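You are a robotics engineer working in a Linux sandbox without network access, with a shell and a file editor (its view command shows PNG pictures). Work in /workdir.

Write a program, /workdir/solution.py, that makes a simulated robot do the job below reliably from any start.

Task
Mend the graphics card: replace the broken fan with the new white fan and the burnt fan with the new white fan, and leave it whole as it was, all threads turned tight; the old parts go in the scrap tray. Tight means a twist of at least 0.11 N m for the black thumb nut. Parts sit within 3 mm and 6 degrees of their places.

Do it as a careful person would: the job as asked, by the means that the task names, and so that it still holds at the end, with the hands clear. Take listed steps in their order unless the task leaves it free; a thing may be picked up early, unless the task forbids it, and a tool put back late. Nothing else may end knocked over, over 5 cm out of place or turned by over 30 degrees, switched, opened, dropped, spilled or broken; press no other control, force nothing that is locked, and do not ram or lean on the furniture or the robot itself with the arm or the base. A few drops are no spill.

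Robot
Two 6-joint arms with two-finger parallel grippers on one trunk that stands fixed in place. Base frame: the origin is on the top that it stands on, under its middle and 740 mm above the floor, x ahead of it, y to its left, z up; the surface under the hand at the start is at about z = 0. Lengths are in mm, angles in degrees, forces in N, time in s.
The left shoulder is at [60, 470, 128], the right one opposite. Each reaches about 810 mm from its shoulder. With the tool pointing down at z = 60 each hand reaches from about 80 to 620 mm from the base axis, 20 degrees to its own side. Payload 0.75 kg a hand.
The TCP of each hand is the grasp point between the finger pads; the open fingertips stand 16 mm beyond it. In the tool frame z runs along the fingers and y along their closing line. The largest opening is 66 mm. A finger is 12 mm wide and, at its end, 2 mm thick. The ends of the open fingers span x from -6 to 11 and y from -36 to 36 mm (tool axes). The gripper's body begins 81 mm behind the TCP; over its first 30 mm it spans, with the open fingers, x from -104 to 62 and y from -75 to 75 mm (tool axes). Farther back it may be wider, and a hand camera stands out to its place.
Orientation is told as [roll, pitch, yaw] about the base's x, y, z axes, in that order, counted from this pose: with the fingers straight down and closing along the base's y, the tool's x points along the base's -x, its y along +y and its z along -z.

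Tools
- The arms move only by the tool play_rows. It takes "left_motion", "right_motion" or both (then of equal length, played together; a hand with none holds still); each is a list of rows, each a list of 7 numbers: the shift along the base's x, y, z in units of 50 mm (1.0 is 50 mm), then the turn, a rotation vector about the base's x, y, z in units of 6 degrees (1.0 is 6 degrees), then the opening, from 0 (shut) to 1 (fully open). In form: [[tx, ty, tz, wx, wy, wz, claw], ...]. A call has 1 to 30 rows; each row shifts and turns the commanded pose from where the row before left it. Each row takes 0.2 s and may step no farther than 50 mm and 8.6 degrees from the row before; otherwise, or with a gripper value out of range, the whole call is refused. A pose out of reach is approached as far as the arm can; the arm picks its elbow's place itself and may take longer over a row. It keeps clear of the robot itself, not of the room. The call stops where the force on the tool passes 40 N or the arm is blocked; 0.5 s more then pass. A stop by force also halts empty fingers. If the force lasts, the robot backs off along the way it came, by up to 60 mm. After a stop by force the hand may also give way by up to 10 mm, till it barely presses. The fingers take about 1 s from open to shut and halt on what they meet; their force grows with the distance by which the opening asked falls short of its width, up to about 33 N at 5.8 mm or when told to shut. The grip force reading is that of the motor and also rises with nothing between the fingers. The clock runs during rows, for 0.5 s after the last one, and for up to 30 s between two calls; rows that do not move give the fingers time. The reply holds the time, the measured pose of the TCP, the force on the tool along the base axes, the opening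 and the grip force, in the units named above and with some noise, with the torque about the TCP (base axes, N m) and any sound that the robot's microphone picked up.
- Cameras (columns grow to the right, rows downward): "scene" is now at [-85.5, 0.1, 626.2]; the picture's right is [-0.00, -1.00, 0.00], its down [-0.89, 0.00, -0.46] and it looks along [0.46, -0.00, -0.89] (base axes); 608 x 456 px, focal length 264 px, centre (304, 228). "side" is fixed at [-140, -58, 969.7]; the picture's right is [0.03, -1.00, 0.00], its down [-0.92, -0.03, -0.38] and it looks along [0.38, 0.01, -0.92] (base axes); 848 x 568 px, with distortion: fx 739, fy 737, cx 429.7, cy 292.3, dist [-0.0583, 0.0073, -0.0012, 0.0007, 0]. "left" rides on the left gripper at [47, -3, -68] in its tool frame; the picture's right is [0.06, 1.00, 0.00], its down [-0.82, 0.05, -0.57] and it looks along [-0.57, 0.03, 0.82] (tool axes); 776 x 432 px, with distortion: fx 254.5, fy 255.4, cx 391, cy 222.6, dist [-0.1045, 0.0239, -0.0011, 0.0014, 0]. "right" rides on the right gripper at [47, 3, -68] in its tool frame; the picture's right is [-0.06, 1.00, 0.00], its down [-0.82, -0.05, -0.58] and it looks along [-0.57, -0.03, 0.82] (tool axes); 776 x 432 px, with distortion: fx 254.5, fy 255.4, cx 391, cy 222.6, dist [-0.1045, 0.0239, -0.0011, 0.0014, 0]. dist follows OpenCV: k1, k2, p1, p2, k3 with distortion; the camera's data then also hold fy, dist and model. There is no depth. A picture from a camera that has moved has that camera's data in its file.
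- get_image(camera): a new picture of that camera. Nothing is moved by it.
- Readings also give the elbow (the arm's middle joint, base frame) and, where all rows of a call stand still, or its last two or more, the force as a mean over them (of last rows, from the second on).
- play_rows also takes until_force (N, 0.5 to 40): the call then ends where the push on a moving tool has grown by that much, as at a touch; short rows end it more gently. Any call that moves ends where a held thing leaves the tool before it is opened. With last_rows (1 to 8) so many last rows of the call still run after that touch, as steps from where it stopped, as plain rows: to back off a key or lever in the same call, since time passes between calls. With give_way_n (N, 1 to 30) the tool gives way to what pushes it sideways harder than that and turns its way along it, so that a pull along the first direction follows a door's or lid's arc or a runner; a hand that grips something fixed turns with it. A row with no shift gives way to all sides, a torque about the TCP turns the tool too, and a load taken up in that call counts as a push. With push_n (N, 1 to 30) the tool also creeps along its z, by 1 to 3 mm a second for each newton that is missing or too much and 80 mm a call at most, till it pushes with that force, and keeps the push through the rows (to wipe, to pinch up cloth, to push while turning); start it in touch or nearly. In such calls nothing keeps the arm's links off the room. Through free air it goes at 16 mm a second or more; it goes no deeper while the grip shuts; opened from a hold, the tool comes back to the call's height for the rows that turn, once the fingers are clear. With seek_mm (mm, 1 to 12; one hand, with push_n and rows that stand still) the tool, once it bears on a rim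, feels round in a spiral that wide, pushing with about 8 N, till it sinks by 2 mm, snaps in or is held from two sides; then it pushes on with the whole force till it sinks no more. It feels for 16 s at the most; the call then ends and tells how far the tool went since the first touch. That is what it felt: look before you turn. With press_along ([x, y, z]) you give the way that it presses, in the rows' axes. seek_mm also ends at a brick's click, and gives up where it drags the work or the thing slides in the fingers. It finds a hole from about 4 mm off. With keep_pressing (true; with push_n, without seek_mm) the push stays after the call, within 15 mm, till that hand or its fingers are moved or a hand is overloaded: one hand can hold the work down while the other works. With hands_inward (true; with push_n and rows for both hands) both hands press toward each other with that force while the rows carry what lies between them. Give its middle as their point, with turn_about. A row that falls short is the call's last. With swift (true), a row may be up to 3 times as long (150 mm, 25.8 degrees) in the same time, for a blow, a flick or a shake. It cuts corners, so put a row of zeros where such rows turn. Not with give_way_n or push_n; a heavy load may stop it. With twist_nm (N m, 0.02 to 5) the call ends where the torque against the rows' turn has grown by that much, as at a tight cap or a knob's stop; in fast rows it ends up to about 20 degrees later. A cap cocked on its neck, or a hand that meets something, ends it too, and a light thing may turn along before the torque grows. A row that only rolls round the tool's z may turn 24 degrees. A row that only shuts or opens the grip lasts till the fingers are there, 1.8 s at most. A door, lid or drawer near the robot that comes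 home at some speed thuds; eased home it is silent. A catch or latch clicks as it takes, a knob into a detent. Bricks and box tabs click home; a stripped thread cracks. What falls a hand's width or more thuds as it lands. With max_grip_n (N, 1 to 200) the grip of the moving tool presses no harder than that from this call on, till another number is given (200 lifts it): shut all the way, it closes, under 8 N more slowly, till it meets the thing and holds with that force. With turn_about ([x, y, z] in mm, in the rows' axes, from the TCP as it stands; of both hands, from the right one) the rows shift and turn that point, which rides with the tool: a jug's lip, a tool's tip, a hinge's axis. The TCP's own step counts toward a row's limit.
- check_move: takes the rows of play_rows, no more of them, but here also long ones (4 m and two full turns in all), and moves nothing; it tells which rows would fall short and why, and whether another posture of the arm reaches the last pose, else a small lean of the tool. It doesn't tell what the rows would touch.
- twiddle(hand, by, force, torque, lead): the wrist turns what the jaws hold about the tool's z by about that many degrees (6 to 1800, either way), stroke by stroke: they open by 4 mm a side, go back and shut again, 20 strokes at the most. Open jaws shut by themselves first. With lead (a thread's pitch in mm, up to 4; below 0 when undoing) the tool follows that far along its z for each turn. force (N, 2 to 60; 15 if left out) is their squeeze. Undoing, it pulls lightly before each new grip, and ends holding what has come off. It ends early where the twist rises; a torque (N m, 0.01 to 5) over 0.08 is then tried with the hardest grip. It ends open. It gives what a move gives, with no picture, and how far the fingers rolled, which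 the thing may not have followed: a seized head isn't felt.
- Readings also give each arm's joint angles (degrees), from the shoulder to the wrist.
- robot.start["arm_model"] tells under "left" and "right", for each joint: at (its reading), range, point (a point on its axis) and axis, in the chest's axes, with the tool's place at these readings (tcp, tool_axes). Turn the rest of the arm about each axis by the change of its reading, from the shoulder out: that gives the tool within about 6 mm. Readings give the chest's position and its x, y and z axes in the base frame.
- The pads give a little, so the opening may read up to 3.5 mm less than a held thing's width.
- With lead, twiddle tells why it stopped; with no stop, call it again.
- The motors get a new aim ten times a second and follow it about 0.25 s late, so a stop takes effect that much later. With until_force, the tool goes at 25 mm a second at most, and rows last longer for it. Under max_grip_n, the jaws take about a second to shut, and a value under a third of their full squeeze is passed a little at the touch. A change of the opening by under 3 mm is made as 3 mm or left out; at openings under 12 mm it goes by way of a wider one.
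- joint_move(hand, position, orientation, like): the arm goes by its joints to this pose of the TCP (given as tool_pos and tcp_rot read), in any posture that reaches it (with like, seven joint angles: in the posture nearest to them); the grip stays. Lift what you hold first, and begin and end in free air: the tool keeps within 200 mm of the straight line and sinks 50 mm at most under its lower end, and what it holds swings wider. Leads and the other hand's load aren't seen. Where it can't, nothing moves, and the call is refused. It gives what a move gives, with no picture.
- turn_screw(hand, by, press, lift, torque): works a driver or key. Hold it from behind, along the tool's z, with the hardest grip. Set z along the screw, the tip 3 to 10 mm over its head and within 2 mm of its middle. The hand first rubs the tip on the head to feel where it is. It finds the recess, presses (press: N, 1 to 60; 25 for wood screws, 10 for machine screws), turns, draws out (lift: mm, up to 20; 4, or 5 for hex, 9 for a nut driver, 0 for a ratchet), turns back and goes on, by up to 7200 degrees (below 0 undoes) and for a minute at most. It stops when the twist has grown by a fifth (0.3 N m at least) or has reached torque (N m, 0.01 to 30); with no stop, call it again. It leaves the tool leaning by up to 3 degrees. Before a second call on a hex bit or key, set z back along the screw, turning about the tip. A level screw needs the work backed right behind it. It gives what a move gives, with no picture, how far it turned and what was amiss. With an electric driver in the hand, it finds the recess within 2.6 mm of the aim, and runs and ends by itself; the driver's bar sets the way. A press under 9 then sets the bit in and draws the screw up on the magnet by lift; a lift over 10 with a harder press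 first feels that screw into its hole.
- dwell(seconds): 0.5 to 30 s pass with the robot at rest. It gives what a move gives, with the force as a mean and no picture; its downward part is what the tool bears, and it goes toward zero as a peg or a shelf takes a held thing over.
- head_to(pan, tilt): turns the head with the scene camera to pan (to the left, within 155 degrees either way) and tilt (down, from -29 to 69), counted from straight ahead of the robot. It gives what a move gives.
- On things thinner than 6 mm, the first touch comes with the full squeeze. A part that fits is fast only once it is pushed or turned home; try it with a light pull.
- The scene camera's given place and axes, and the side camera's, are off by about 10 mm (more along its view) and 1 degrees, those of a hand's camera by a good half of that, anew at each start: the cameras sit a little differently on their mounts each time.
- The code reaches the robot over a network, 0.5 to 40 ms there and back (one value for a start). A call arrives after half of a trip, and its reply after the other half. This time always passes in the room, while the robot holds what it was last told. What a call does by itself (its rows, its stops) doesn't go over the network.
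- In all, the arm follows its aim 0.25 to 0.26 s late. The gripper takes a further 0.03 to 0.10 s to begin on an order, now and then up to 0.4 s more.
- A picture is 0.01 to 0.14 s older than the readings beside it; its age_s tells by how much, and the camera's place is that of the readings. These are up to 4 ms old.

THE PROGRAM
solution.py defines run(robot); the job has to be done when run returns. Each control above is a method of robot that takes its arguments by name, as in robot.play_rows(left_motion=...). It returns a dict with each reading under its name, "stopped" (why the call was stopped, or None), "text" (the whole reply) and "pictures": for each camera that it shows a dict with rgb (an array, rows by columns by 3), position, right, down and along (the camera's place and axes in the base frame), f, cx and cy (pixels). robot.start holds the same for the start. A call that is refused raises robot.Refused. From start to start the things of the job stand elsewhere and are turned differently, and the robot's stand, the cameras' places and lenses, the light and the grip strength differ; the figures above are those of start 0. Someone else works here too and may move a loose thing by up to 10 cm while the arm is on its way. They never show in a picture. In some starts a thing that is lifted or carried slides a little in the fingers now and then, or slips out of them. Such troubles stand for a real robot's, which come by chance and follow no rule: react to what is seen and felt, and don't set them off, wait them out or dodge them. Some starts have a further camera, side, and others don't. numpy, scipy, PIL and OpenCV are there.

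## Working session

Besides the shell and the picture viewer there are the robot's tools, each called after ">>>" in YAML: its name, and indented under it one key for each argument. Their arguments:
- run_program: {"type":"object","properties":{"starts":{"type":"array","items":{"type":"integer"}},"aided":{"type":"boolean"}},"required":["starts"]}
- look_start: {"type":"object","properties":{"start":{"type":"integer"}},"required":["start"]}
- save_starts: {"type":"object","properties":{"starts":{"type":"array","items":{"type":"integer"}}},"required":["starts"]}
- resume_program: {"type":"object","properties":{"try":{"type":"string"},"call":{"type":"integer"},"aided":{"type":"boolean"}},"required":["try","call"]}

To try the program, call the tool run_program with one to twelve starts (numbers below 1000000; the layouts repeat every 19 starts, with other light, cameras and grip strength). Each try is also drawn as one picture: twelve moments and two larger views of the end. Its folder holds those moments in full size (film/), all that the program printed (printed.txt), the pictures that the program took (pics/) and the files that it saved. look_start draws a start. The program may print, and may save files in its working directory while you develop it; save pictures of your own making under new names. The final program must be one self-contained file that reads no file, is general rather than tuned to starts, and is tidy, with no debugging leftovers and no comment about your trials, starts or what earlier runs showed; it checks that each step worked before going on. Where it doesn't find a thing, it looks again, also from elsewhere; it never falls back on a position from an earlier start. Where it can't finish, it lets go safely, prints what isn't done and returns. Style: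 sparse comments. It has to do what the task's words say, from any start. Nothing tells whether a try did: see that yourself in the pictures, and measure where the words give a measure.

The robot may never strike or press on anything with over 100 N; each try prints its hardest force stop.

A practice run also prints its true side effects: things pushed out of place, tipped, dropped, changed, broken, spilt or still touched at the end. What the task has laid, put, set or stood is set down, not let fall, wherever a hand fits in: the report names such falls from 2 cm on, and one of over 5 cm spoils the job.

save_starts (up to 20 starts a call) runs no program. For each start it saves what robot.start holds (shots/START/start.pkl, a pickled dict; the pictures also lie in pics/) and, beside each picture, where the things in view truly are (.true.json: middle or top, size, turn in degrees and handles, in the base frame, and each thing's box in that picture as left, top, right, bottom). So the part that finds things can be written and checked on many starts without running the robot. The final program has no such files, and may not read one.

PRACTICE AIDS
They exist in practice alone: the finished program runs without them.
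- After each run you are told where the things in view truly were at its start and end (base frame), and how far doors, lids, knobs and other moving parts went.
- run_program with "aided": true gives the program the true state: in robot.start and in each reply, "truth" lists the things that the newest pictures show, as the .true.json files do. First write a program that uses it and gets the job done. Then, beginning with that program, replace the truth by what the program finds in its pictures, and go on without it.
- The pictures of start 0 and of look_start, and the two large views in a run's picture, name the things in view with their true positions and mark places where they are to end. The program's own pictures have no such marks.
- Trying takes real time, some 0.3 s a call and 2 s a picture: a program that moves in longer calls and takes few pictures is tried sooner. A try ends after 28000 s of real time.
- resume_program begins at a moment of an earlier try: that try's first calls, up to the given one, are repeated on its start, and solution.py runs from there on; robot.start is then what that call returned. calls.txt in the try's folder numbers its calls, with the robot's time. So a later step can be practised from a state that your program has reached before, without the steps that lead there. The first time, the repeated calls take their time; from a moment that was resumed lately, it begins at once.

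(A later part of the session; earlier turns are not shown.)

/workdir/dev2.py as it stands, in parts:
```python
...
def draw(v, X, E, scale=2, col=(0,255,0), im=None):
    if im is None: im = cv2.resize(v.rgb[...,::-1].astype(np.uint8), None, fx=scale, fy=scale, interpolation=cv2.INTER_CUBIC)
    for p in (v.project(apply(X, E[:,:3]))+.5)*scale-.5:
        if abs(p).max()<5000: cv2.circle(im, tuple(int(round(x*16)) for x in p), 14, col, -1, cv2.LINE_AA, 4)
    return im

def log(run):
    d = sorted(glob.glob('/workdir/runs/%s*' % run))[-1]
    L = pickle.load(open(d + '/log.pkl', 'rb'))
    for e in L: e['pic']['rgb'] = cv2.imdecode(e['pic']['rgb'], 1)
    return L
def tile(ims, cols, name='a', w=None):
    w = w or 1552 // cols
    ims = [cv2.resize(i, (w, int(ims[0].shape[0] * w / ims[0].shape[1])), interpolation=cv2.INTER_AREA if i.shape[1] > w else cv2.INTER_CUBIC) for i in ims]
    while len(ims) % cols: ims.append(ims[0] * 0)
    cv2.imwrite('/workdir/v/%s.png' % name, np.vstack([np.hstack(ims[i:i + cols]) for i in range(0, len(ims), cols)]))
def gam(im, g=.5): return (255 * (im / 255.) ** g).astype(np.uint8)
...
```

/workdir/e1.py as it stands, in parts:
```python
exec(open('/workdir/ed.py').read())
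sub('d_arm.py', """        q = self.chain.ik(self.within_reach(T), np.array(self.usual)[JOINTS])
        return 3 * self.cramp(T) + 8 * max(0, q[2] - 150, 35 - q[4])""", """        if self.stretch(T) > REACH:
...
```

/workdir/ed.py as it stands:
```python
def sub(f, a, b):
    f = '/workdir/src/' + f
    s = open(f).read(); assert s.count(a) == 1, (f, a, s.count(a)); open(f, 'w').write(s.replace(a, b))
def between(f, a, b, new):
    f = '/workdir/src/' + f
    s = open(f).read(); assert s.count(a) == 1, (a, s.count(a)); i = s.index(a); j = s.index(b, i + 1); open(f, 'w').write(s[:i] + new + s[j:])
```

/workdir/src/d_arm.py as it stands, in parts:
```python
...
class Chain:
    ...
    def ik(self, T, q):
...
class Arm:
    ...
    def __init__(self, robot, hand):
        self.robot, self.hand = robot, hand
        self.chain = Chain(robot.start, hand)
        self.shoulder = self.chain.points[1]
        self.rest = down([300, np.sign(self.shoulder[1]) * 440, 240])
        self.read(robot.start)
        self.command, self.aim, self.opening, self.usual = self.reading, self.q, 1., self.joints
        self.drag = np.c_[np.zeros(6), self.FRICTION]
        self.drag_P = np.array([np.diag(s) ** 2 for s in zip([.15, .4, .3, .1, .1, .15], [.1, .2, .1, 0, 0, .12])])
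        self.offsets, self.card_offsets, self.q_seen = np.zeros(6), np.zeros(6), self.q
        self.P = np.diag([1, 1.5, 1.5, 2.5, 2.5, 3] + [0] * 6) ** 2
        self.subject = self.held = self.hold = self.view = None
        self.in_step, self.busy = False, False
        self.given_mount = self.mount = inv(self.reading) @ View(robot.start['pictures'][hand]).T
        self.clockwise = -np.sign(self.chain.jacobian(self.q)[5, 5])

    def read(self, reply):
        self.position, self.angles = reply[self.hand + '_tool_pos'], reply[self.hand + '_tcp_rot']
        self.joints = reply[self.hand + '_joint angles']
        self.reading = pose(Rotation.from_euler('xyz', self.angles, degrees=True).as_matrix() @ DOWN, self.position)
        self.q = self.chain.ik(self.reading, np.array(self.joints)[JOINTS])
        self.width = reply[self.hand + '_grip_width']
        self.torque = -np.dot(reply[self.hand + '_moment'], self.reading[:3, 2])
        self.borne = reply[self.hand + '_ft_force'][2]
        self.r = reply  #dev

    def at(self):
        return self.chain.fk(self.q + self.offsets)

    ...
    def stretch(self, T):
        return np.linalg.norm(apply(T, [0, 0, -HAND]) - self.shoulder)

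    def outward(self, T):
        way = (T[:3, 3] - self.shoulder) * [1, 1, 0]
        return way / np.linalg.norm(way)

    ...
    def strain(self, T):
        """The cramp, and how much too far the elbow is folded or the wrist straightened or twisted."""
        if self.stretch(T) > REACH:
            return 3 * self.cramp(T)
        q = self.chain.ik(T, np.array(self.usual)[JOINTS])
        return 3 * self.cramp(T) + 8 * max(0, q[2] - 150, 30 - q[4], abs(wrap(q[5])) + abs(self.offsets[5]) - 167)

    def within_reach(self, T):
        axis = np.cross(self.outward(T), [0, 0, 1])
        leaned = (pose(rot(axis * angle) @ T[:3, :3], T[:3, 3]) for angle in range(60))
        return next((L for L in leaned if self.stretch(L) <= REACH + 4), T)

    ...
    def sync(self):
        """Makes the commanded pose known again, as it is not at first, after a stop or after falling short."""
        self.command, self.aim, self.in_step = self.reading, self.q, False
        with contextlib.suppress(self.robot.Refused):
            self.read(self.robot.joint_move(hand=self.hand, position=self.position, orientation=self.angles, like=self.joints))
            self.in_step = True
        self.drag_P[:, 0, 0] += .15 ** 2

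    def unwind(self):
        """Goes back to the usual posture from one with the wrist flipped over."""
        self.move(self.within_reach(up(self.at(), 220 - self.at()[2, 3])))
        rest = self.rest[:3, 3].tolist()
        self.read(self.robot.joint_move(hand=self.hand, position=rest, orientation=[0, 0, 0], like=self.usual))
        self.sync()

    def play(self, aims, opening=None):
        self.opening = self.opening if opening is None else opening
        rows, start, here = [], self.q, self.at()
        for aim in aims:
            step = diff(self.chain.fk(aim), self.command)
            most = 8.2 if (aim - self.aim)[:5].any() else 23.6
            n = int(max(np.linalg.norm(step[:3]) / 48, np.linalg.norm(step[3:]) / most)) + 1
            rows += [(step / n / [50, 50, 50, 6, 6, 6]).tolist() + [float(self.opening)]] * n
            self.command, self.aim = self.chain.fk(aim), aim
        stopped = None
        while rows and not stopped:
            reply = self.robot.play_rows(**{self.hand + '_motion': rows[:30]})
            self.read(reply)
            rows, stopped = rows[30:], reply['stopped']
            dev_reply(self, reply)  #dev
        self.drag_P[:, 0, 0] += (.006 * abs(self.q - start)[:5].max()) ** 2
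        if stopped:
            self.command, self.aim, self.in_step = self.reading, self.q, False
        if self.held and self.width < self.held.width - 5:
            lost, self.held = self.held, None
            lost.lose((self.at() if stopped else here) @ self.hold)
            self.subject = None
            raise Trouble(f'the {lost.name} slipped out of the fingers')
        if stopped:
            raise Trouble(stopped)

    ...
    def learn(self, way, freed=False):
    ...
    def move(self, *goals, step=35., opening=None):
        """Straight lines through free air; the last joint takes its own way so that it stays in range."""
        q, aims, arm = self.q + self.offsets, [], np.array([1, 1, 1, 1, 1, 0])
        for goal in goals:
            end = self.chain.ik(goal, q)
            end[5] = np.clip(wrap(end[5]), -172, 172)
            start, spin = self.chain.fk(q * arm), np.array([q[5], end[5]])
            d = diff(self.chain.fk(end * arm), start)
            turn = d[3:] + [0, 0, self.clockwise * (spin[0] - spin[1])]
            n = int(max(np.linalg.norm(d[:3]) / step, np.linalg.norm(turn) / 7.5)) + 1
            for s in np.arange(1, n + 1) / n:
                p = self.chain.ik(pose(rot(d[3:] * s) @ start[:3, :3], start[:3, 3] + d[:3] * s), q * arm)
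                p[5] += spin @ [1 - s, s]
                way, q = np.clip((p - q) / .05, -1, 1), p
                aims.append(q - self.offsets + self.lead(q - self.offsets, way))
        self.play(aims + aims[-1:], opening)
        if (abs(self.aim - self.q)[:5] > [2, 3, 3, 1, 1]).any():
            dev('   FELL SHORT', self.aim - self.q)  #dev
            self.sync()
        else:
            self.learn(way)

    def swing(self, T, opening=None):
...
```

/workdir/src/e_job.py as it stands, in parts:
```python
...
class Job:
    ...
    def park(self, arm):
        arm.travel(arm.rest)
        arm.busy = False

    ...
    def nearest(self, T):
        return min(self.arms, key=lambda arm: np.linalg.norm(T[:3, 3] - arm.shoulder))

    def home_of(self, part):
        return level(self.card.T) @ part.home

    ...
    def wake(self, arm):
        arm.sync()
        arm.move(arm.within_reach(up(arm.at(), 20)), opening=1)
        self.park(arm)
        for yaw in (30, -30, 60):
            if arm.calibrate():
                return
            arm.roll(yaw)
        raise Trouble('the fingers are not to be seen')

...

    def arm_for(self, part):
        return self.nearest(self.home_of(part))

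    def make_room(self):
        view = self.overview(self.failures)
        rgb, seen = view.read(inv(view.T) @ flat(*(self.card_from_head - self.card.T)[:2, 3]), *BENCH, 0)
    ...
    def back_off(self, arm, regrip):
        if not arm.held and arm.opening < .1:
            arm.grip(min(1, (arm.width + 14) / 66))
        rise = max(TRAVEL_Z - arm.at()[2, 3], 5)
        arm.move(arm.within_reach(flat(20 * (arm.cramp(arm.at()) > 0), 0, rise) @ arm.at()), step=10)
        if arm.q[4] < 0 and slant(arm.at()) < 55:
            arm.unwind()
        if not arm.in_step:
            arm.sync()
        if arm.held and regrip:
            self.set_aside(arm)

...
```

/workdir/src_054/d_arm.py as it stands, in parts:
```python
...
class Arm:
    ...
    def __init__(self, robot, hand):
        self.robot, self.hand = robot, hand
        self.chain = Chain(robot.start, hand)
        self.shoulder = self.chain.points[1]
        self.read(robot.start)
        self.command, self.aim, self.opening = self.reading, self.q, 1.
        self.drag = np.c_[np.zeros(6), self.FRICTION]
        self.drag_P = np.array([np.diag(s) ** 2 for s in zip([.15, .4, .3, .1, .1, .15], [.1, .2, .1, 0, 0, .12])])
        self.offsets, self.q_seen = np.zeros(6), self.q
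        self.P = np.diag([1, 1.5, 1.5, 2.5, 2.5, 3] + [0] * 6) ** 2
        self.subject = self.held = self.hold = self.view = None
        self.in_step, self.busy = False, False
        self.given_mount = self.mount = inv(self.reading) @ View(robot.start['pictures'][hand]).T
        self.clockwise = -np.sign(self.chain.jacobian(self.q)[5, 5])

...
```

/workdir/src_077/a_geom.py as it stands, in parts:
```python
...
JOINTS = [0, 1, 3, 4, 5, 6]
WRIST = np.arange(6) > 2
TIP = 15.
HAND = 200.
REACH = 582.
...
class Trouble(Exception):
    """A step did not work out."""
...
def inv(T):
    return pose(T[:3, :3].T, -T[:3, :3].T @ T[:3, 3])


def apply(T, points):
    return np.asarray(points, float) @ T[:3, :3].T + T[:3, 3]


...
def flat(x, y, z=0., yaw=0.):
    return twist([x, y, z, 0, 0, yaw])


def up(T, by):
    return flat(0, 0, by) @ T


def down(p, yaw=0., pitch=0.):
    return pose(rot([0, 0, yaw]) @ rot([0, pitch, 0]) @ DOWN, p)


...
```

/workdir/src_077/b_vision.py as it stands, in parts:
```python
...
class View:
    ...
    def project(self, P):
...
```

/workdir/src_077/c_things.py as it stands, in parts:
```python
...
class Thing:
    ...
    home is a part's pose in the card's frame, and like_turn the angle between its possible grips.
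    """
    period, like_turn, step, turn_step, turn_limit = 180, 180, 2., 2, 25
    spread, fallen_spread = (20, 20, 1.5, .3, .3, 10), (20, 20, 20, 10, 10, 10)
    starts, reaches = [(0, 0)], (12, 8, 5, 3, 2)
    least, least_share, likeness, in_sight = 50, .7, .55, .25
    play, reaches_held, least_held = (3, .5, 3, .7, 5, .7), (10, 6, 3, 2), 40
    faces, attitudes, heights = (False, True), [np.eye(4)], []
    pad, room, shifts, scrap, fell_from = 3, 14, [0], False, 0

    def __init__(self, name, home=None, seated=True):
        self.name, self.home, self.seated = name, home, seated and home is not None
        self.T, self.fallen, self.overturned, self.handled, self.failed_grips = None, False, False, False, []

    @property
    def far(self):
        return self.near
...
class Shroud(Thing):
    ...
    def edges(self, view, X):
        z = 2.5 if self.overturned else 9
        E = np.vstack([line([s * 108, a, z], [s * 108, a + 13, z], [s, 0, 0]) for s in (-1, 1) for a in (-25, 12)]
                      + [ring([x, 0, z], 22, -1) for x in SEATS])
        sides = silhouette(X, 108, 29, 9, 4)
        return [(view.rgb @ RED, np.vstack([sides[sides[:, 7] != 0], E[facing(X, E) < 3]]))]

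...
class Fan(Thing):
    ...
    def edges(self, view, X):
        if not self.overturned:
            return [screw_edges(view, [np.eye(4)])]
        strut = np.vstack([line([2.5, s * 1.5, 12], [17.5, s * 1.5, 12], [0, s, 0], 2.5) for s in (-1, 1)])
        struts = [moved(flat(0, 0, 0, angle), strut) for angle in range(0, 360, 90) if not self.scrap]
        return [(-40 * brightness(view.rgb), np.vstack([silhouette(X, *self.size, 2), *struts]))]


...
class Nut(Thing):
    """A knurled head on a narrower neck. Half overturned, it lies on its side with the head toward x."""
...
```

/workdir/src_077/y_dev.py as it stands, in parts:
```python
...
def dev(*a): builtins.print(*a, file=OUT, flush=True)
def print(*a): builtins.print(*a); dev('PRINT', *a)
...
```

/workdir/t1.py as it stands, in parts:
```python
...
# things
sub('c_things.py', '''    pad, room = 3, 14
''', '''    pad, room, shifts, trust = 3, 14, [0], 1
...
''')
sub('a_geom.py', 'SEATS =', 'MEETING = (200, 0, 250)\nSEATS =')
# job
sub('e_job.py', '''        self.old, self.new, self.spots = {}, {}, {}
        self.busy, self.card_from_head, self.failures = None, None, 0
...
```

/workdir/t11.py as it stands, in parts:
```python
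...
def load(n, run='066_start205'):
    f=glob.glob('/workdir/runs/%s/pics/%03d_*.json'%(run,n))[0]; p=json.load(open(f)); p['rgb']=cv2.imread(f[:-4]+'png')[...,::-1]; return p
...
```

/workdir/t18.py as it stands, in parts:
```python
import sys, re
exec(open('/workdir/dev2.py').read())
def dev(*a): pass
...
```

```bash
cd /workdir && cp -r src src_081 && cat ed.py && cat > /tmp/e.py <<'E'
exec(open('/workdir/ed.py').read())
sub('a_geom.py', "WRIST = np.arange(6) > 2\n", "WRIST = np.arange(6) > 2\nUSUAL = np.array([0, 0, 0, 90, 0, 90, 0.])\n")
sub('d_arm.py', "self.command, self.aim, self.opening, self.usual = self.reading, self.q, 1., self.joints", "self.command, self.aim, self.opening = self.reading, self.q, 1.")
sub('d_arm.py', """        self.q = self.chain.ik(self.reading, np.array(self.joints)[JOINTS])
""", """        self.q = np.array(self.joints)[JOINTS]
        if self.q[2] > 25:
            self.q = self.chain.ik(self.reading, self.q)
""")
sub('d_arm.py', "q = self.chain.ik(T, np.array(self.usual)[JOINTS])", "q = self.chain.ik(T, USUAL[JOINTS])")
between('d_arm.py', "    def unwind(self):", "    def play(self, aims", '''    def unwind(self, T):
        """Goes by the joints into the usual posture: rows lead out of neither a flipped wrist nor a straight elbow."""
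        place = T[:3, 3].tolist()
        self.read(self.robot.joint_move(hand=self.hand, position=place, orientation=[0, 0, 0], like=USUAL.tolist()))
        self.sync()

''')
sub('d_arm.py', """        if (abs(self.aim - self.q)[:5] > [2, 3, 3, 1, 1]).any():
            dev('   FELL SHORT', self.aim - self.q)  #dev
            self.sync()
        else:
            self.learn(way)
""", """        short = abs(self.aim - self.q)[:5]
        if (short <= [2, 3, 3, 1, 1]).all():
            return self.learn(way)
        dev('   FELL SHORT', self.aim - self.q)  #dev
        self.sync()
        if short.max() > 20:
            raise Trouble('the arm falls far short of its aim')
""")
sub('e_job.py', """        arm.sync()
        arm.move(arm.within_reach(up(arm.at(), 20)), opening=1)
        self.park(arm)
""", """        arm.unwind(up(flat(*-30 * arm.outward(arm.at())) @ arm.at(), 20))
        self.park(arm)
""")
sub('e_job.py', """            arm.unwind()
""", """            arm.move(arm.within_reach(up(arm.at(), 220 - arm.at()[2, 3])))
            arm.unwind(arm.rest)
""")
E
cd src && python3 /tmp/e.py; cd .. && diff -r src_081 src | head -80
```

```text
def sub(f, a, b):
    f = '/workdir/src/' + f
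    s = open(f).read(); assert s.count(a) == 1, (f, a, s.count(a)); open(f, 'w').write(s.replace(a, b))
def between(f, a, b, new):
    f = '/workdir/src/' + f
    s = open(f).read(); assert s.count(a) == 1, (a, s.count(a)); i = s.index(a); j = s.index(b, i + 1); open(f, 'w').write(s[:i] + new + s[j:])
diff -r src_081/a_geom.py src/a_geom.py
16a17
> USUAL = np.array([0, 0, 0, 90, 0, 90, 0.])
diff -r src_081/d_arm.py src/d_arm.py
90c90
<         self.command, self.aim, self.opening, self.usual = self.reading, self.q, 1., self.joints
---
>         self.command, self.aim, self.opening = self.reading, self.q, 1.
104c104,106
<         self.q = self.chain.ik(self.reading, np.array(self.joints)[JOINTS])
---
>         self.q = np.array(self.joints)[JOINTS]
>         if self.q[2] > 25:
>             self.q = self.chain.ik(self.reading, self.q)
140c142
<         q = self.chain.ik(T, np.array(self.usual)[JOINTS])
---
>         q = self.chain.ik(T, USUAL[JOINTS])
158,162c160,163
<     def unwind(self):
<         """Goes back to the usual posture from one with the wrist flipped over."""
<         self.move(self.within_reach(up(self.at(), 220 - self.at()[2, 3])))
<         rest = self.rest[:3, 3].tolist()
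<         self.read(self.robot.joint_move(hand=self.hand, position=rest, orientation=[0, 0, 0], like=self.usual))
---
>     def unwind(self, T):
>         """Goes by the joints into the usual posture: rows lead out of neither a flipped wrist nor a straight elbow."""
>         place = T[:3, 3].tolist()
>         self.read(self.robot.joint_move(hand=self.hand, position=place, orientation=[0, 0, 0], like=USUAL.tolist()))
235,239c236,242
<         if (abs(self.aim - self.q)[:5] > [2, 3, 3, 1, 1]).any():
<             dev('   FELL SHORT', self.aim - self.q)  #dev
<             self.sync()
<         else:
<             self.learn(way)
---
>         short = abs(self.aim - self.q)[:5]
>         if (short <= [2, 3, 3, 1, 1]).all():
>             return self.learn(way)
>         dev('   FELL SHORT', self.aim - self.q)  #dev
>         self.sync()
>         if short.max() > 20:
>             raise Trouble('the arm falls far short of its aim')
diff -r src_081/e_job.py src/e_job.py
125,126c125
<         arm.sync()
<         arm.move(arm.within_reach(up(arm.at(), 20)), opening=1)
---
>         arm.unwind(up(flat(*-30 * arm.outward(arm.at())) @ arm.at(), 20))
723c722,723
<             arm.unwind()
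---
>             arm.move(arm.within_reach(up(arm.at(), 220 - arm.at()[2, 3])))
>             arm.unwind(arm.rest)
```

```bash
cd /workdir && grep -n -E "STEP|PRINT|twist|off after" runs/081_start75/dev.txt | cut -c1-110 | tail -42
```

```text
1:STEP wake t 0.0
4:STEP wake t 3.1
7:STEP survey t 7.0
11:STEP study_card t 7.0
22:STEP make_room t 29.2
27:STEP take_off_nut thumb nut t 32.5
59:   off after 2400
62:STEP take_off_nut thumb nut t 164.2
95:   off after 2400
98:STEP take_off_shroud t 286.7
108:STEP scrap_fan broken t 311.4
123:STEP fit_fan broken t 347.2
154:STEP scrap_fan burnt t 402.5
166:PRINT scrap_fan: the burnt fan slipped out of the fingers
167:STEP scrap_fan burnt t 443.0
188:STEP fit_fan burnt t 491.4
219:STEP put_on_shroud t 549.9
247:STEP put_on_nut thumb nut t 598.1
261:PRINT put_on_nut: the thumb nut sat askew in the fingers
262:STEP put_on_nut thumb nut t 632.7
275:PRINT put_on_nut: the thumb nut sat askew in the fingers
276:STEP put_on_nut thumb nut t 674.4
313:   twist 2170 0.1 0.11
314:   twist 2174 0.13 0.11
315:   twist 2178 0.16 0.11
316:   twist 2182 0.2 0.11
317:STEP put_on_nut thumb nut t 816.9
354:   twist 2110 0.08 0.09
355:   twist 2120 0.2 0.09
356:   twist 2124 0.22 0.09
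357:STEP leave t 941.6
359:PRINT The graphics card is mended.
```

```bash
cd /workdir && sed -n 247,290p runs/081_start75/dev.txt | cut -c1-190; echo; grep -n "PRINT" runs/081_start80/dev.txt | cut -c1-100
```

```text
STEP put_on_nut thumb nut t 598.1
   call 455
   plan 12 right yaw 135 pitch 12 [ 2. -2.]
   look #75 right thumb nut [(1.31, [-0.0, 3.0, 0.0, 0.0])] [(63, 1.0, 0.4), (63, 1.0, 0.4)] off [ 0.2 -0.2  0.8 -1.5 -0.3  2. ] T [262.7 100.7   0.  -61.8   0. ]
   plan 9 right yaw 135 pitch 9 [ 2. -2.]
   look #76 right thumb nut [(1.38, [0.0, 2.0, 0.0, 0.0])] [(61, 1.0, 0.4), (61, 1.0, 0.4)] off [ 0.3 -0.2  0.9 -1.6  0.   2. ] T [263.   99.6  -0.3 -61.8   0. ]
   settle 1 [ 0.62 -0.65  0.11 -0.21 -0.09 -0.25]
   settle 5 [-0.29 -0.45  0.04  0.06 -0.22 -0.11]
   look #77 right graphics card [(0.82, [0.0, 0.0, 0.0, 0.0])] [(90, 1.0, 0.2)] off [ 0.2 -0.3  0.7 -1.2 -0.8  2. ] T [270.6 -97.6   0.  -93.4   0. ]
   look #78 right graphics card [(0.79, [0.0, 0.0, 0.0, 0.0])] [(65, 0.97, 0.2)] off [ 0.1 -0.3  0.7 -1.2 -0.7  2.1] T [270.4 -98.2   0.  -93.3   0. ]
   inspect thumb nut [0] 24 0.86 [-1.31 -0.24  1.3   0.02 -0.05  0.  ]
   spot thumb nut right 48 [  32. -148.] -90
   inspect thumb nut [0] 27 1.0 [-0.11 -0.08  0.22  0.   -0.    0.  ]
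   put thumb nut [-1.92  4.44 -0.35  0.84  0.18 -0.36]
PRINT put_on_nut: the thumb nut sat askew in the fingers
STEP put_on_nut thumb nut t 632.7
   call 484
   plan 30 left yaw -105 pitch 24 [2. 6.]
   look #81 left thumb nut [(1.0, [-6.0, 1.0, 0.0, 0.0])] [(47, 0.84, 0.4), (47, 0.84, 0.4)] off [-0.6  0.4 -0.1  2.8 -0.3 -1.5] T [  24.8 -136.8    1.   -40.2    0. ]
   plan 32 left yaw -105 pitch 27 [2. 7.]
   look #82 left thumb nut [(1.16, [3.0, 11.0, 0.0, 0.0])] [(57, 0.89, 0.5), (55, 0.86, 0.4)] off [-0.8  0.1  0.   2.7 -0.2 -1.4] T [  27.3 -137.7    0.4  -40.2    0. ]
   settle 2 [-0.59  0.6   0.87 -0.31  0.28 -0.15]
   settle 2 [ 0.06  0.25 -0.54 -0.18  0.09  0.05]
   look #83 left graphics card [(0.82, [0.0, -4.0, 0.0, 0.0])] [(85, 1.0, 0.2)] off [-0.5  0.2 -0.2  2.7 -0.5 -1.5] T [267.4 -97.8   0.  -92.8   0. ]
   look #84 left graphics card [(0.76, [-2.0, 0.0, 0.0, 0.0])] [(103, 0.96, 0.1)] off [-0.5  0.2 -0.2  2.8 -0.4 -1.4] T [266.9 -97.6   0.  -92.7   0. ]
   inspect thumb nut [0] 19 0.63 [-0.32  0.02  1.82  0.01  0.01 -0.01]
   inspect thumb nut [0] 30 1.0 [ 0.12 -0.03 -0.24  0.02 -0.   -0.01]
   put thumb nut [-0.89 -1.84 -0.23 -0.71  0.53  0.43]
PRINT put_on_nut: the thumb nut sat askew in the fingers
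STEP put_on_nut thumb nut t 674.4
   call 511
   plan 0 left yaw -105 pitch 0 [0. 0.]
   look #87 left thumb nut [(1.27, [0.0, -1.0, 0.0, 0.0])] [(54, 0.96, 0.3), (54, 0.96, 0.3)] off [-0.6  0.4  0.   2.8 -0.2 -1.4] T [260.6  99.9   0.2  44.4   0. ]
   plan 0 left yaw -105 pitch 0 [0. 0.]
   look #88 left thumb nut [(1.34, [1.0, -1.0, 0.0, 0.0])] [(61, 0.98, 0.2), (61, 0.98, 0.2)] off [-0.6  0.4  0.1  3.   0.1 -1.5] T [259.4 101.2  -0.2  44.4   0. ]
   settle 1 [-0.6   0.46  0.24  0.26  0.53  0.31]
   settle 6 [ 0.17  0.01 -0.26  0.19  0.35  0.18]
   look #89 left graphics card [(0.81, [0.0, 0.0, 0.0, 0.0])] [(84, 1.0, 0.2)] off [-0.5  0.2 -0.2  2.9 -0.4 -1.4] T [266.7 -98.    0.  -92.7   0. ]
   look #90 left graphics card [(0.78, [-2.0, -0.0, 0.0, 0.0])] [(104, 0.97, 0.1)] off [-0.6  0.2 -0.2  3.  -0.3 -1.4] T [266.1 -97.9   0.  -92.7   0. ]
   inspect thumb nut [0] 23 0.85 [-0.8   0.03  1.21 -0.   -0.02 -0.  ]
   settle 6 [-0.45 -0.11  0.95  0.68  0.68 -0.23]
   over [-0.52  0.02  7.45  0.26  0.41 -0.23]
   over [ 0.66 -0.39 -0.1   0.87  0.45 -0.51]
   pull 0.0 9.0 -12

205:PRINT put_on_shroud: the shroud slipped out of the fingers
300:PRINT put_on_nut: the thumb nut does not take the thread
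404:PRINT The graphics card is mended.
```

```bash
cd /workdir && cat > /tmp/e.py <<'E'
exec(open('/workdir/ed.py').read())
sub('e_job.py', """    def arm_for(self, part):
        return self.nearest(self.home_of(part))
""", """    def arm_for(self, part):
        \"\"\"The arm nearer to a part's home; in a close case, the one that had the part before.\"\"\"
        part.arm = min(self.arms, key=lambda arm: arm.stretch(self.home_of(part) @ down([0, 0, 0])) - 30 * (arm is part.arm))
        return part.arm
""")
sub('c_things.py', "pad, room, shifts, scrap, fell_from = 3, 14, [0], False, 0", "pad, room, shifts, scrap, fell_from, arm = 3, 14, [0], False, 0, None")
E
python3 /tmp/e.py; sed -n 236,335p runs/081_start80/dev.txt | cut -c1-150
```

```text
   over [ 0.56 -0.4   9.62 -0.4  -0.71  0.24]
   over [ 0.24 -0.22  8.51 -0.41 -0.61  0.24]
   over [-0.36 -0.13  6.91 -0.41 -0.61  0.25]
   over [ 0.21 -0.35  3.67 -0.5  -1.11  0.24]
   over [ 0.02 -0.36  2.27 -0.5  -1.11  0.25]
   over [-0.35 -0.27  1.18 -0.5  -1.21  0.25]
   over [-0.55 -0.27  0.78 -0.5  -1.21  0.25]
   over [-0.29 -0.1   0.6  -0.6  -1.42  0.24]
   over [-0.29 -0.1   0.6  -0.6  -1.42  0.24]
   inspect shroud [0] 130 1.0 [ 0.12 -0.05 -0.17 -0.06 -1.31  0.03]
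   over [-0.34 -0.06  0.71 -0.65 -0.1   0.21]
STEP put_on_nut thumb nut t 588.3
   call 454
   plan 0 left yaw 0 pitch 0 [0. 0.]
   look #78 left thumb nut [(1.14, [0.0, 2.0, 0.0, 0.0])] [(56, 1.0, 0.3), (56, 1.0, 0.3)] off [0.  0.7 0.3 0.  2.4 1.6] T [ 98.4 170.9   0.6 -84.    
   plan 0 left yaw 0 pitch 0 [0. 0.]
   look #79 left thumb nut [(1.01, [-4.0, 1.0, 0.0, 0.0])] [(63, 1.0, 0.3), (63, 0.98, 0.3)] off [0.  0.6 0.2 0.2 2.9 1.6] T [ 97.8 172.8   0.1 -84.  
   settle 3 [-0.44  0.51 -0.84 -0.73  0.31  0.21]
   settle 6 [ 0.02  0.41  0.02 -0.4  -1.19 -0.1 ]
   look #80 left graphics card [(0.83, [-4.0, -4.0, 0.0, 0.0])] [(88, 1.0, 0.2)] off [ 0.1  0.3 -0.5  0.1  2.4  1.6] T [130.4 -31.   -0.  -89.5   0. ]
   look #81 left graphics card [(0.77, [-2.0, 0.0, 0.0, 0.0])] [(101, 1.0, 0.1)] off [ 0.2  0.2 -0.2  0.1  2.3  1.7] T [129.4 -30.7  -0.  -89.3   0. ]
   inspect thumb nut [0] 19 0.73 [ 1.06 -0.05  1.49  0.   -0.02  0.  ]
   settle 11 [ 0.01 -0.82  1.86  0.97 -0.12 -0.27]
   over [ 0.78  0.04  8.36  0.24  0.27 -0.27]
   over [ 3.22  0.32  7.14  0.24  0.17 -0.27]
   settle 11 [0.58 0.76 0.7  1.09 0.8  0.08]
   over [-0.34 -0.02  7.21 -0.67  0.39  0.08]
   over [-0.25  0.52  4.36 -0.97  0.7   0.17]
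   settle 5 [-0.05  0.48 -1.22 -0.01  1.15 -0.24]
   over [-1.37 -0.12  5.28 -1.04 -0.7  -0.24]
   over [-1.01  0.18  3.89 -1.04 -0.6  -0.24]
   settle 11 [ 0.11  1.23 -1.63 -0.72  0.43  0.3 ]
   over [-0.09  0.82  4.85 -0.32 -1.42  0.3 ]
   over [-0.43  0.67  4.07 -0.44 -1.32 -0.1 ]
   settle 10 [-0.02 -0.16  1.6  -0.33 -0.31  0.05]
   over [ 0.1  -1.35  8.09  0.42 -1.03  0.04]
   over [ 0.31 -0.16  6.75  0.43 -0.53  0.04]
   settle 10 [-0.32 -0.05 -0.32  0.46 -0.83 -0.13]
   over [-0.81  1.1   6.18  0.94 -0.25 -0.13]
   over [-0.69  1.11  4.1   0.95 -0.05 -0.24]
   settle 11 [ 0.28  0.66  1.86 -0.6   2.18  0.28]
   over [ 1.2  -0.38  8.34 -2.07 -1.28  0.3 ]
   over [ 1.12 -0.38  8.28 -2.28 -1.08  0.09]
   settle 11 [ 1.1  -0.83 -0.49 -0.23 -0.5  -0.04]
   over [-0.62  0.24  5.99  0.62 -0.94 -0.04]
   over [-0.94  0.54  3.83  0.61 -0.64 -0.35]
   settle 11 [-0.87  1.32 -2.66 -0.84 -0.27 -0.05]
   over [-0.56  1.09  3.82  0.38 -1.54 -0.05]
   over [-0.56  1.1   3.71  0.58 -1.54 -0.24]
   settle 11 [ 1.96  0.91  1.01 -0.    1.76  0.02]
   over [ 0.14 -0.14  7.5  -1.65 -0.69  0.03]
   over [ 0.39  0.65  4.46 -1.84 -0.29  0.02]
   settle 11 [-0.23 -0.66 -1.36  0.78  0.08  0.22]
   over [-1.42  0.54  5.14  0.04  0.08  0.22]
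   over [-1.2   0.69  3.67 -0.07  0.28 -0.19]
   settle 11 [ 0.44 -0.32  1.2  -0.52  0.75  0.08]
   over [ 2.64  1.24  7.69 -0.63 -1.21  0.08]
   over [ 4.12  1.16  7.26 -0.76 -1.41 -0.32]
   settle 11 [-0.32 -0.33  1.26  0.88  0.38 -0.1 ]
   over [-0.7  -2.57  7.77 -0.26  0.19 -0.1 ]
   over [-0.39 -2.51  7.69 -0.16  0.38 -0.29]
   settle 11 [-0.31 -0.69  1.08 -0.35 -1.21 -0.1 ]
   over [ 0.03  2.27  7.56  1.32 -1.06 -0.1 ]
   over [ 1.75  2.66  6.58  1.52 -0.87 -0.49]
PRINT put_on_nut: the thumb nut does not take the thread
STEP put_on_nut thumb nut t 815.1
   call 671
   look #83 left graphics card [(0.81, [-2.0, 0.0, 0.0, 0.0])] [(90, 1.0, 0.2)] off [ 0.1  0.2 -0.2  0.2  2.3  1.7] T [129.6 -30.7  -0.  -89.3   0. ]
   look #84 left graphics card [(0.78, [-2.0, 0.0, 0.0, 0.0])] [(104, 1.0, 0.1)] off [ 0.2  0.2 -0.2  0.2  2.2  1.8] T [129.2 -30.7  -0.  -89.3   0. ]
   inspect thumb nut [0] 15 0.68 [ 3.03 -0.1  -1.27  0.01  0.12 -0.  ]
   settle 6 [-0.08  0.39  0.38 -0.46 -0.14  0.05]
   over [-0.25 -0.05  6.8   0.25 -1.16  0.05]
   over [-0.08  0.4   5.62  0.34 -1.06 -0.15]
   settle 11 [ 1.02  0.52 -0.78 -0.94  2.15 -0.01]
   over [ 0.22  0.19  5.62 -2.05 -1.61  0.  ]
   over [ 1.    0.17  4.89 -2.06 -1.81 -0.1 ]
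   settle 11 [-0.46  0.05  0.41 -0.16 -0.36  0.06]
   over [-1.08 -0.32  6.85  0.46 -0.86  0.06]
   over [-0.82 -0.21  5.27  0.45 -0.76 -0.34]
   settle 11 [-0.65  0.77 -1.09 -0.88 -0.94 -0.29]
   over [ 0.5   0.36  5.3   1.04 -1.58 -0.3 ]
   over [ 0.6   0.46  5.2   1.04 -1.58 -0.3 ]
   settle 11 [ 1.53 -0.58 -1.43  0.36  2.21  0.  ]
   over [ 0.39 -0.31  5.06 -2.1  -0.3   0.02]
   over [ 0.24 -0.28  5.05 -2.3   0.1  -0.29]
   settle 11 [-1.5  -0.65 -1.87  1.11 -2.04 -0.06]
   over [-0.42  0.23  4.65  2.16  0.4  -0.08]
   over [-0.39  0.3   4.59  2.26  0.58 -0.48]
   settle 11 [ 1.99 -1.3   2.08 -0.04  3.35  0.33]
   over [ 3.32  1.14  8.55 -3.24 -0.69  0.35]
   over [ 5.39 -0.22  2.55 -4.04  0.13  0.13]
   FORCE 918.4 [-1.7, 15.2, 18.8]
   pull 0.02 7.2 -8
   pulled 0.13 -0.1
   follow -1.73
   settle 8 [ 0.36  0.06 -1.2   0.41 -0.92  0.26]
   follow 1.28
   follow -1.31
   settle 1 [ 0.19 -0.18 -0.52  0.24 -0.98 -0.  ]
   follow 0.7
```

```bash
cd /workdir && cat > /tmp/v.py <<'E'
exec(open('/workdir/dev2.py').read())
L=log('081_start80')
ims=[]
idx=[i for i,e in enumerate(L) if e.get('held')=='thumb nut' and 'thing' not in e and i>70]
print(idx)
for i in idx[:3]:
    e=L[i]; v=View(e['pic']); X=inv(e['M'])@e['hold']
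    E=Nut('n').edges(v,X)[0][1]
    raw=cv2.resize(gam(e['pic']['rgb'][...,::-1].copy(),.6),None,fx=5,fy=5,interpolation=cv2.INTER_CUBIC)
    im=draw(v,X,E,5,im=raw.copy())
    c=(v.project(apply(X,[[0,0,9]]))[0]*5).astype(int)
    ims+=[raw[c[1]-220:c[1]+220,c[0]-250:c[0]+250],im[c[1]-220:c[1]+220,c[0]-250:c[0]+250]]
ims=ims[0::2]+ims[1::2]
tile(ims,3,w=480)
E
python3 /tmp/v.py; grep -h "inspect thumb nut" runs/080*/dev.txt runs/081*/dev.txt | awk '{print $5,$6,$7,$8,$9,$10,$11}' | sort -k2 -n | head -24
```

```text
[82, 85, 86, 87, 92, 93, 94]
16 0.62 [ 0.01 0.01 -0.22 -0.
19 0.63 [-0.32 0.02 1.82 0.01 0.01
15 0.68 [ 3.03 -0.1 -1.27 0.01
19 0.7 [ 2. -0.08 -3.08 0.01
19 0.73 [ 1.06 -0.05 1.49 0.
21 0.75 [-1.5 -0.12 1.43 0.01 -0.06
21 0.81 [ 1.58 -0.09 -2.93 -0.01
24 0.83 [-1.69 0.05 2.03 -0.01 -0.08
21 0.84 [-1.76 0.08 1.95 -0.01 -0.1
22 0.85 [ 0.24 -0.07 0.11 0.02
22 0.85 [-0.89 -0.04 1.62 0.02 -0.06
22 0.85 [-1.71 0.15 1.32 0. -0.04
22 0.85 [-2.43 -0.2 1.52 0.03 -0.07
23 0.85 [-0.8 0.03 1.21 -0. -0.02
24 0.86 [-1.31 -0.24 1.3 0.02 -0.05
24 0.86 [-2.23 0.02 1.41 -0.01 -0.09
26 0.87 [-1.12 0.1 2.72 -0.01 -0.05
23 0.88 [-0.73 0.13 0.83 -0.03 -0.04
23 0.88 [-1.03 -0.07 1.58 0.03 -0.07
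23 0.88 [-1.38 -0.09 0.78 -0. -0.02
23 0.88 [-1.62 0.06 1.41 -0.02 -0.06
25 0.89 [-0.67 -0.08 1.45 0.04 -0.02
25 0.89 [-0.83 0.03 1.13 -0.02 -0.01
25 0.89 [-1.38 0.14 1.28 -0.02 -0.05
```

View /workdir/v/a.png

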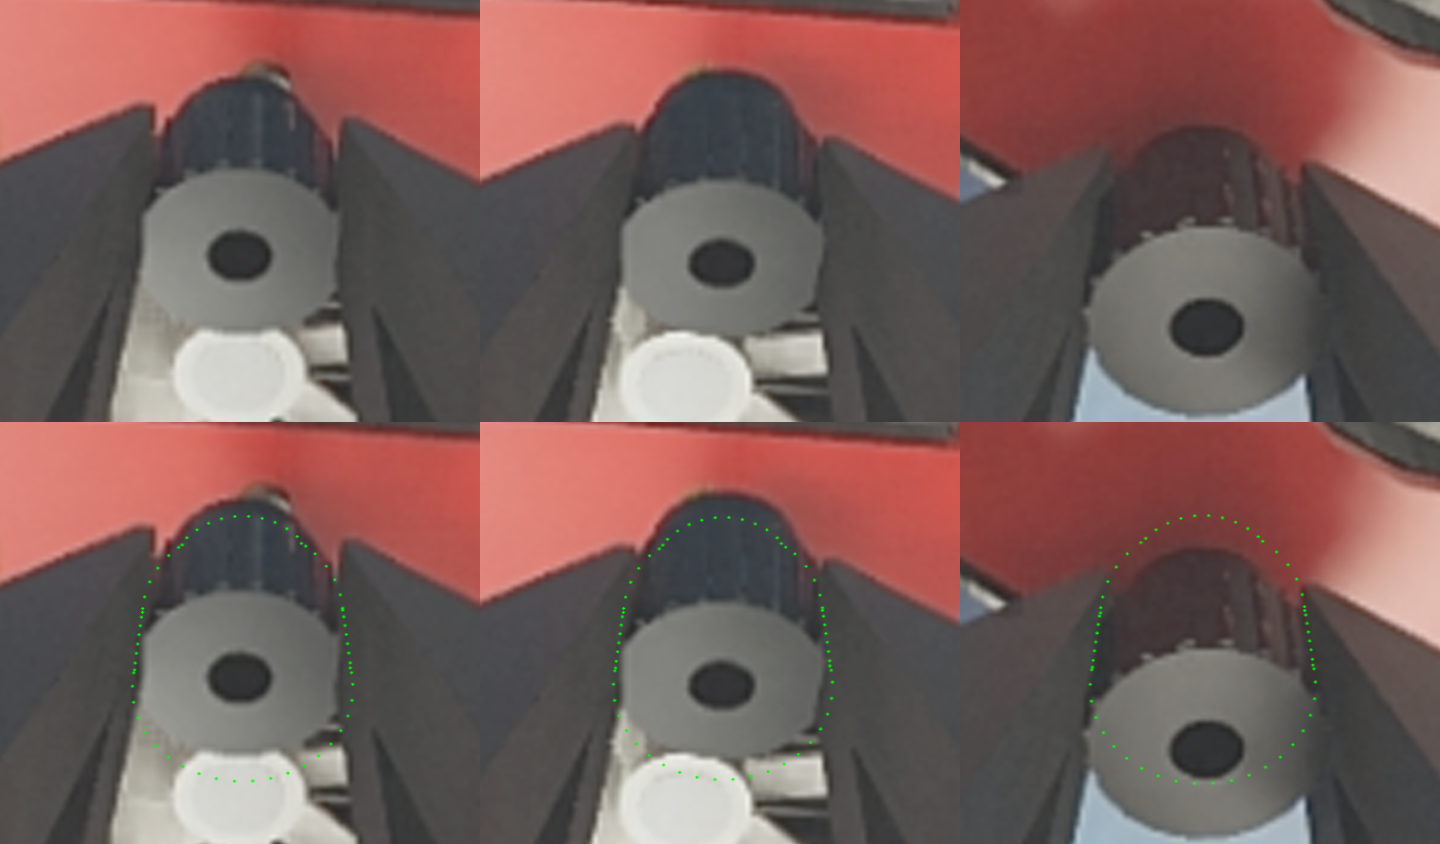

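```bash
cd /workdir && cat > /tmp/v.py <<'E'
exec(open('/workdir/dev2.py').read())
import os,re
out=[]
for d in sorted(glob.glob('runs/077*')+glob.glob('runs/080*')+glob.glob('runs/081*')):
    if 'start86' in d: continue
    L=pickle.load(open(d+'/log.pkl','rb'))
    # inspect pictures: held nut, no look, and the picture before is a card look with the nut held
    for i,e in enumerate(L):
        if e.get('held')=='thumb nut' and 'thing' not in e and L[i-1].get('thing')=='graphics card' and L[i-1].get('held')=='thumb nut':
            e=dict(e); e['pic']=dict(e['pic']); e['pic']['rgb']=cv2.imdecode(e['pic']['rgb'],1); e['run']=d[5:]; e['i']=i; out.append(e)
pickle.dump(out,open('held_nuts.pkl','wb')); print(len(out))
ims=[]
for e in out[:72]:
    v=View(e['pic']); X=inv(e['M'])@e['hold']
    c=(v.project(apply(X,[[0,0,9]]))[0]).astype(int)
    ims.append(gam(e['pic']['rgb'][c[1]-40:c[1]+40,c[0]-32:c[0]+32,::-1].copy(),.7))
tile(ims,12,w=128)
E
python3 /tmp/v.py
```

```text
75
```

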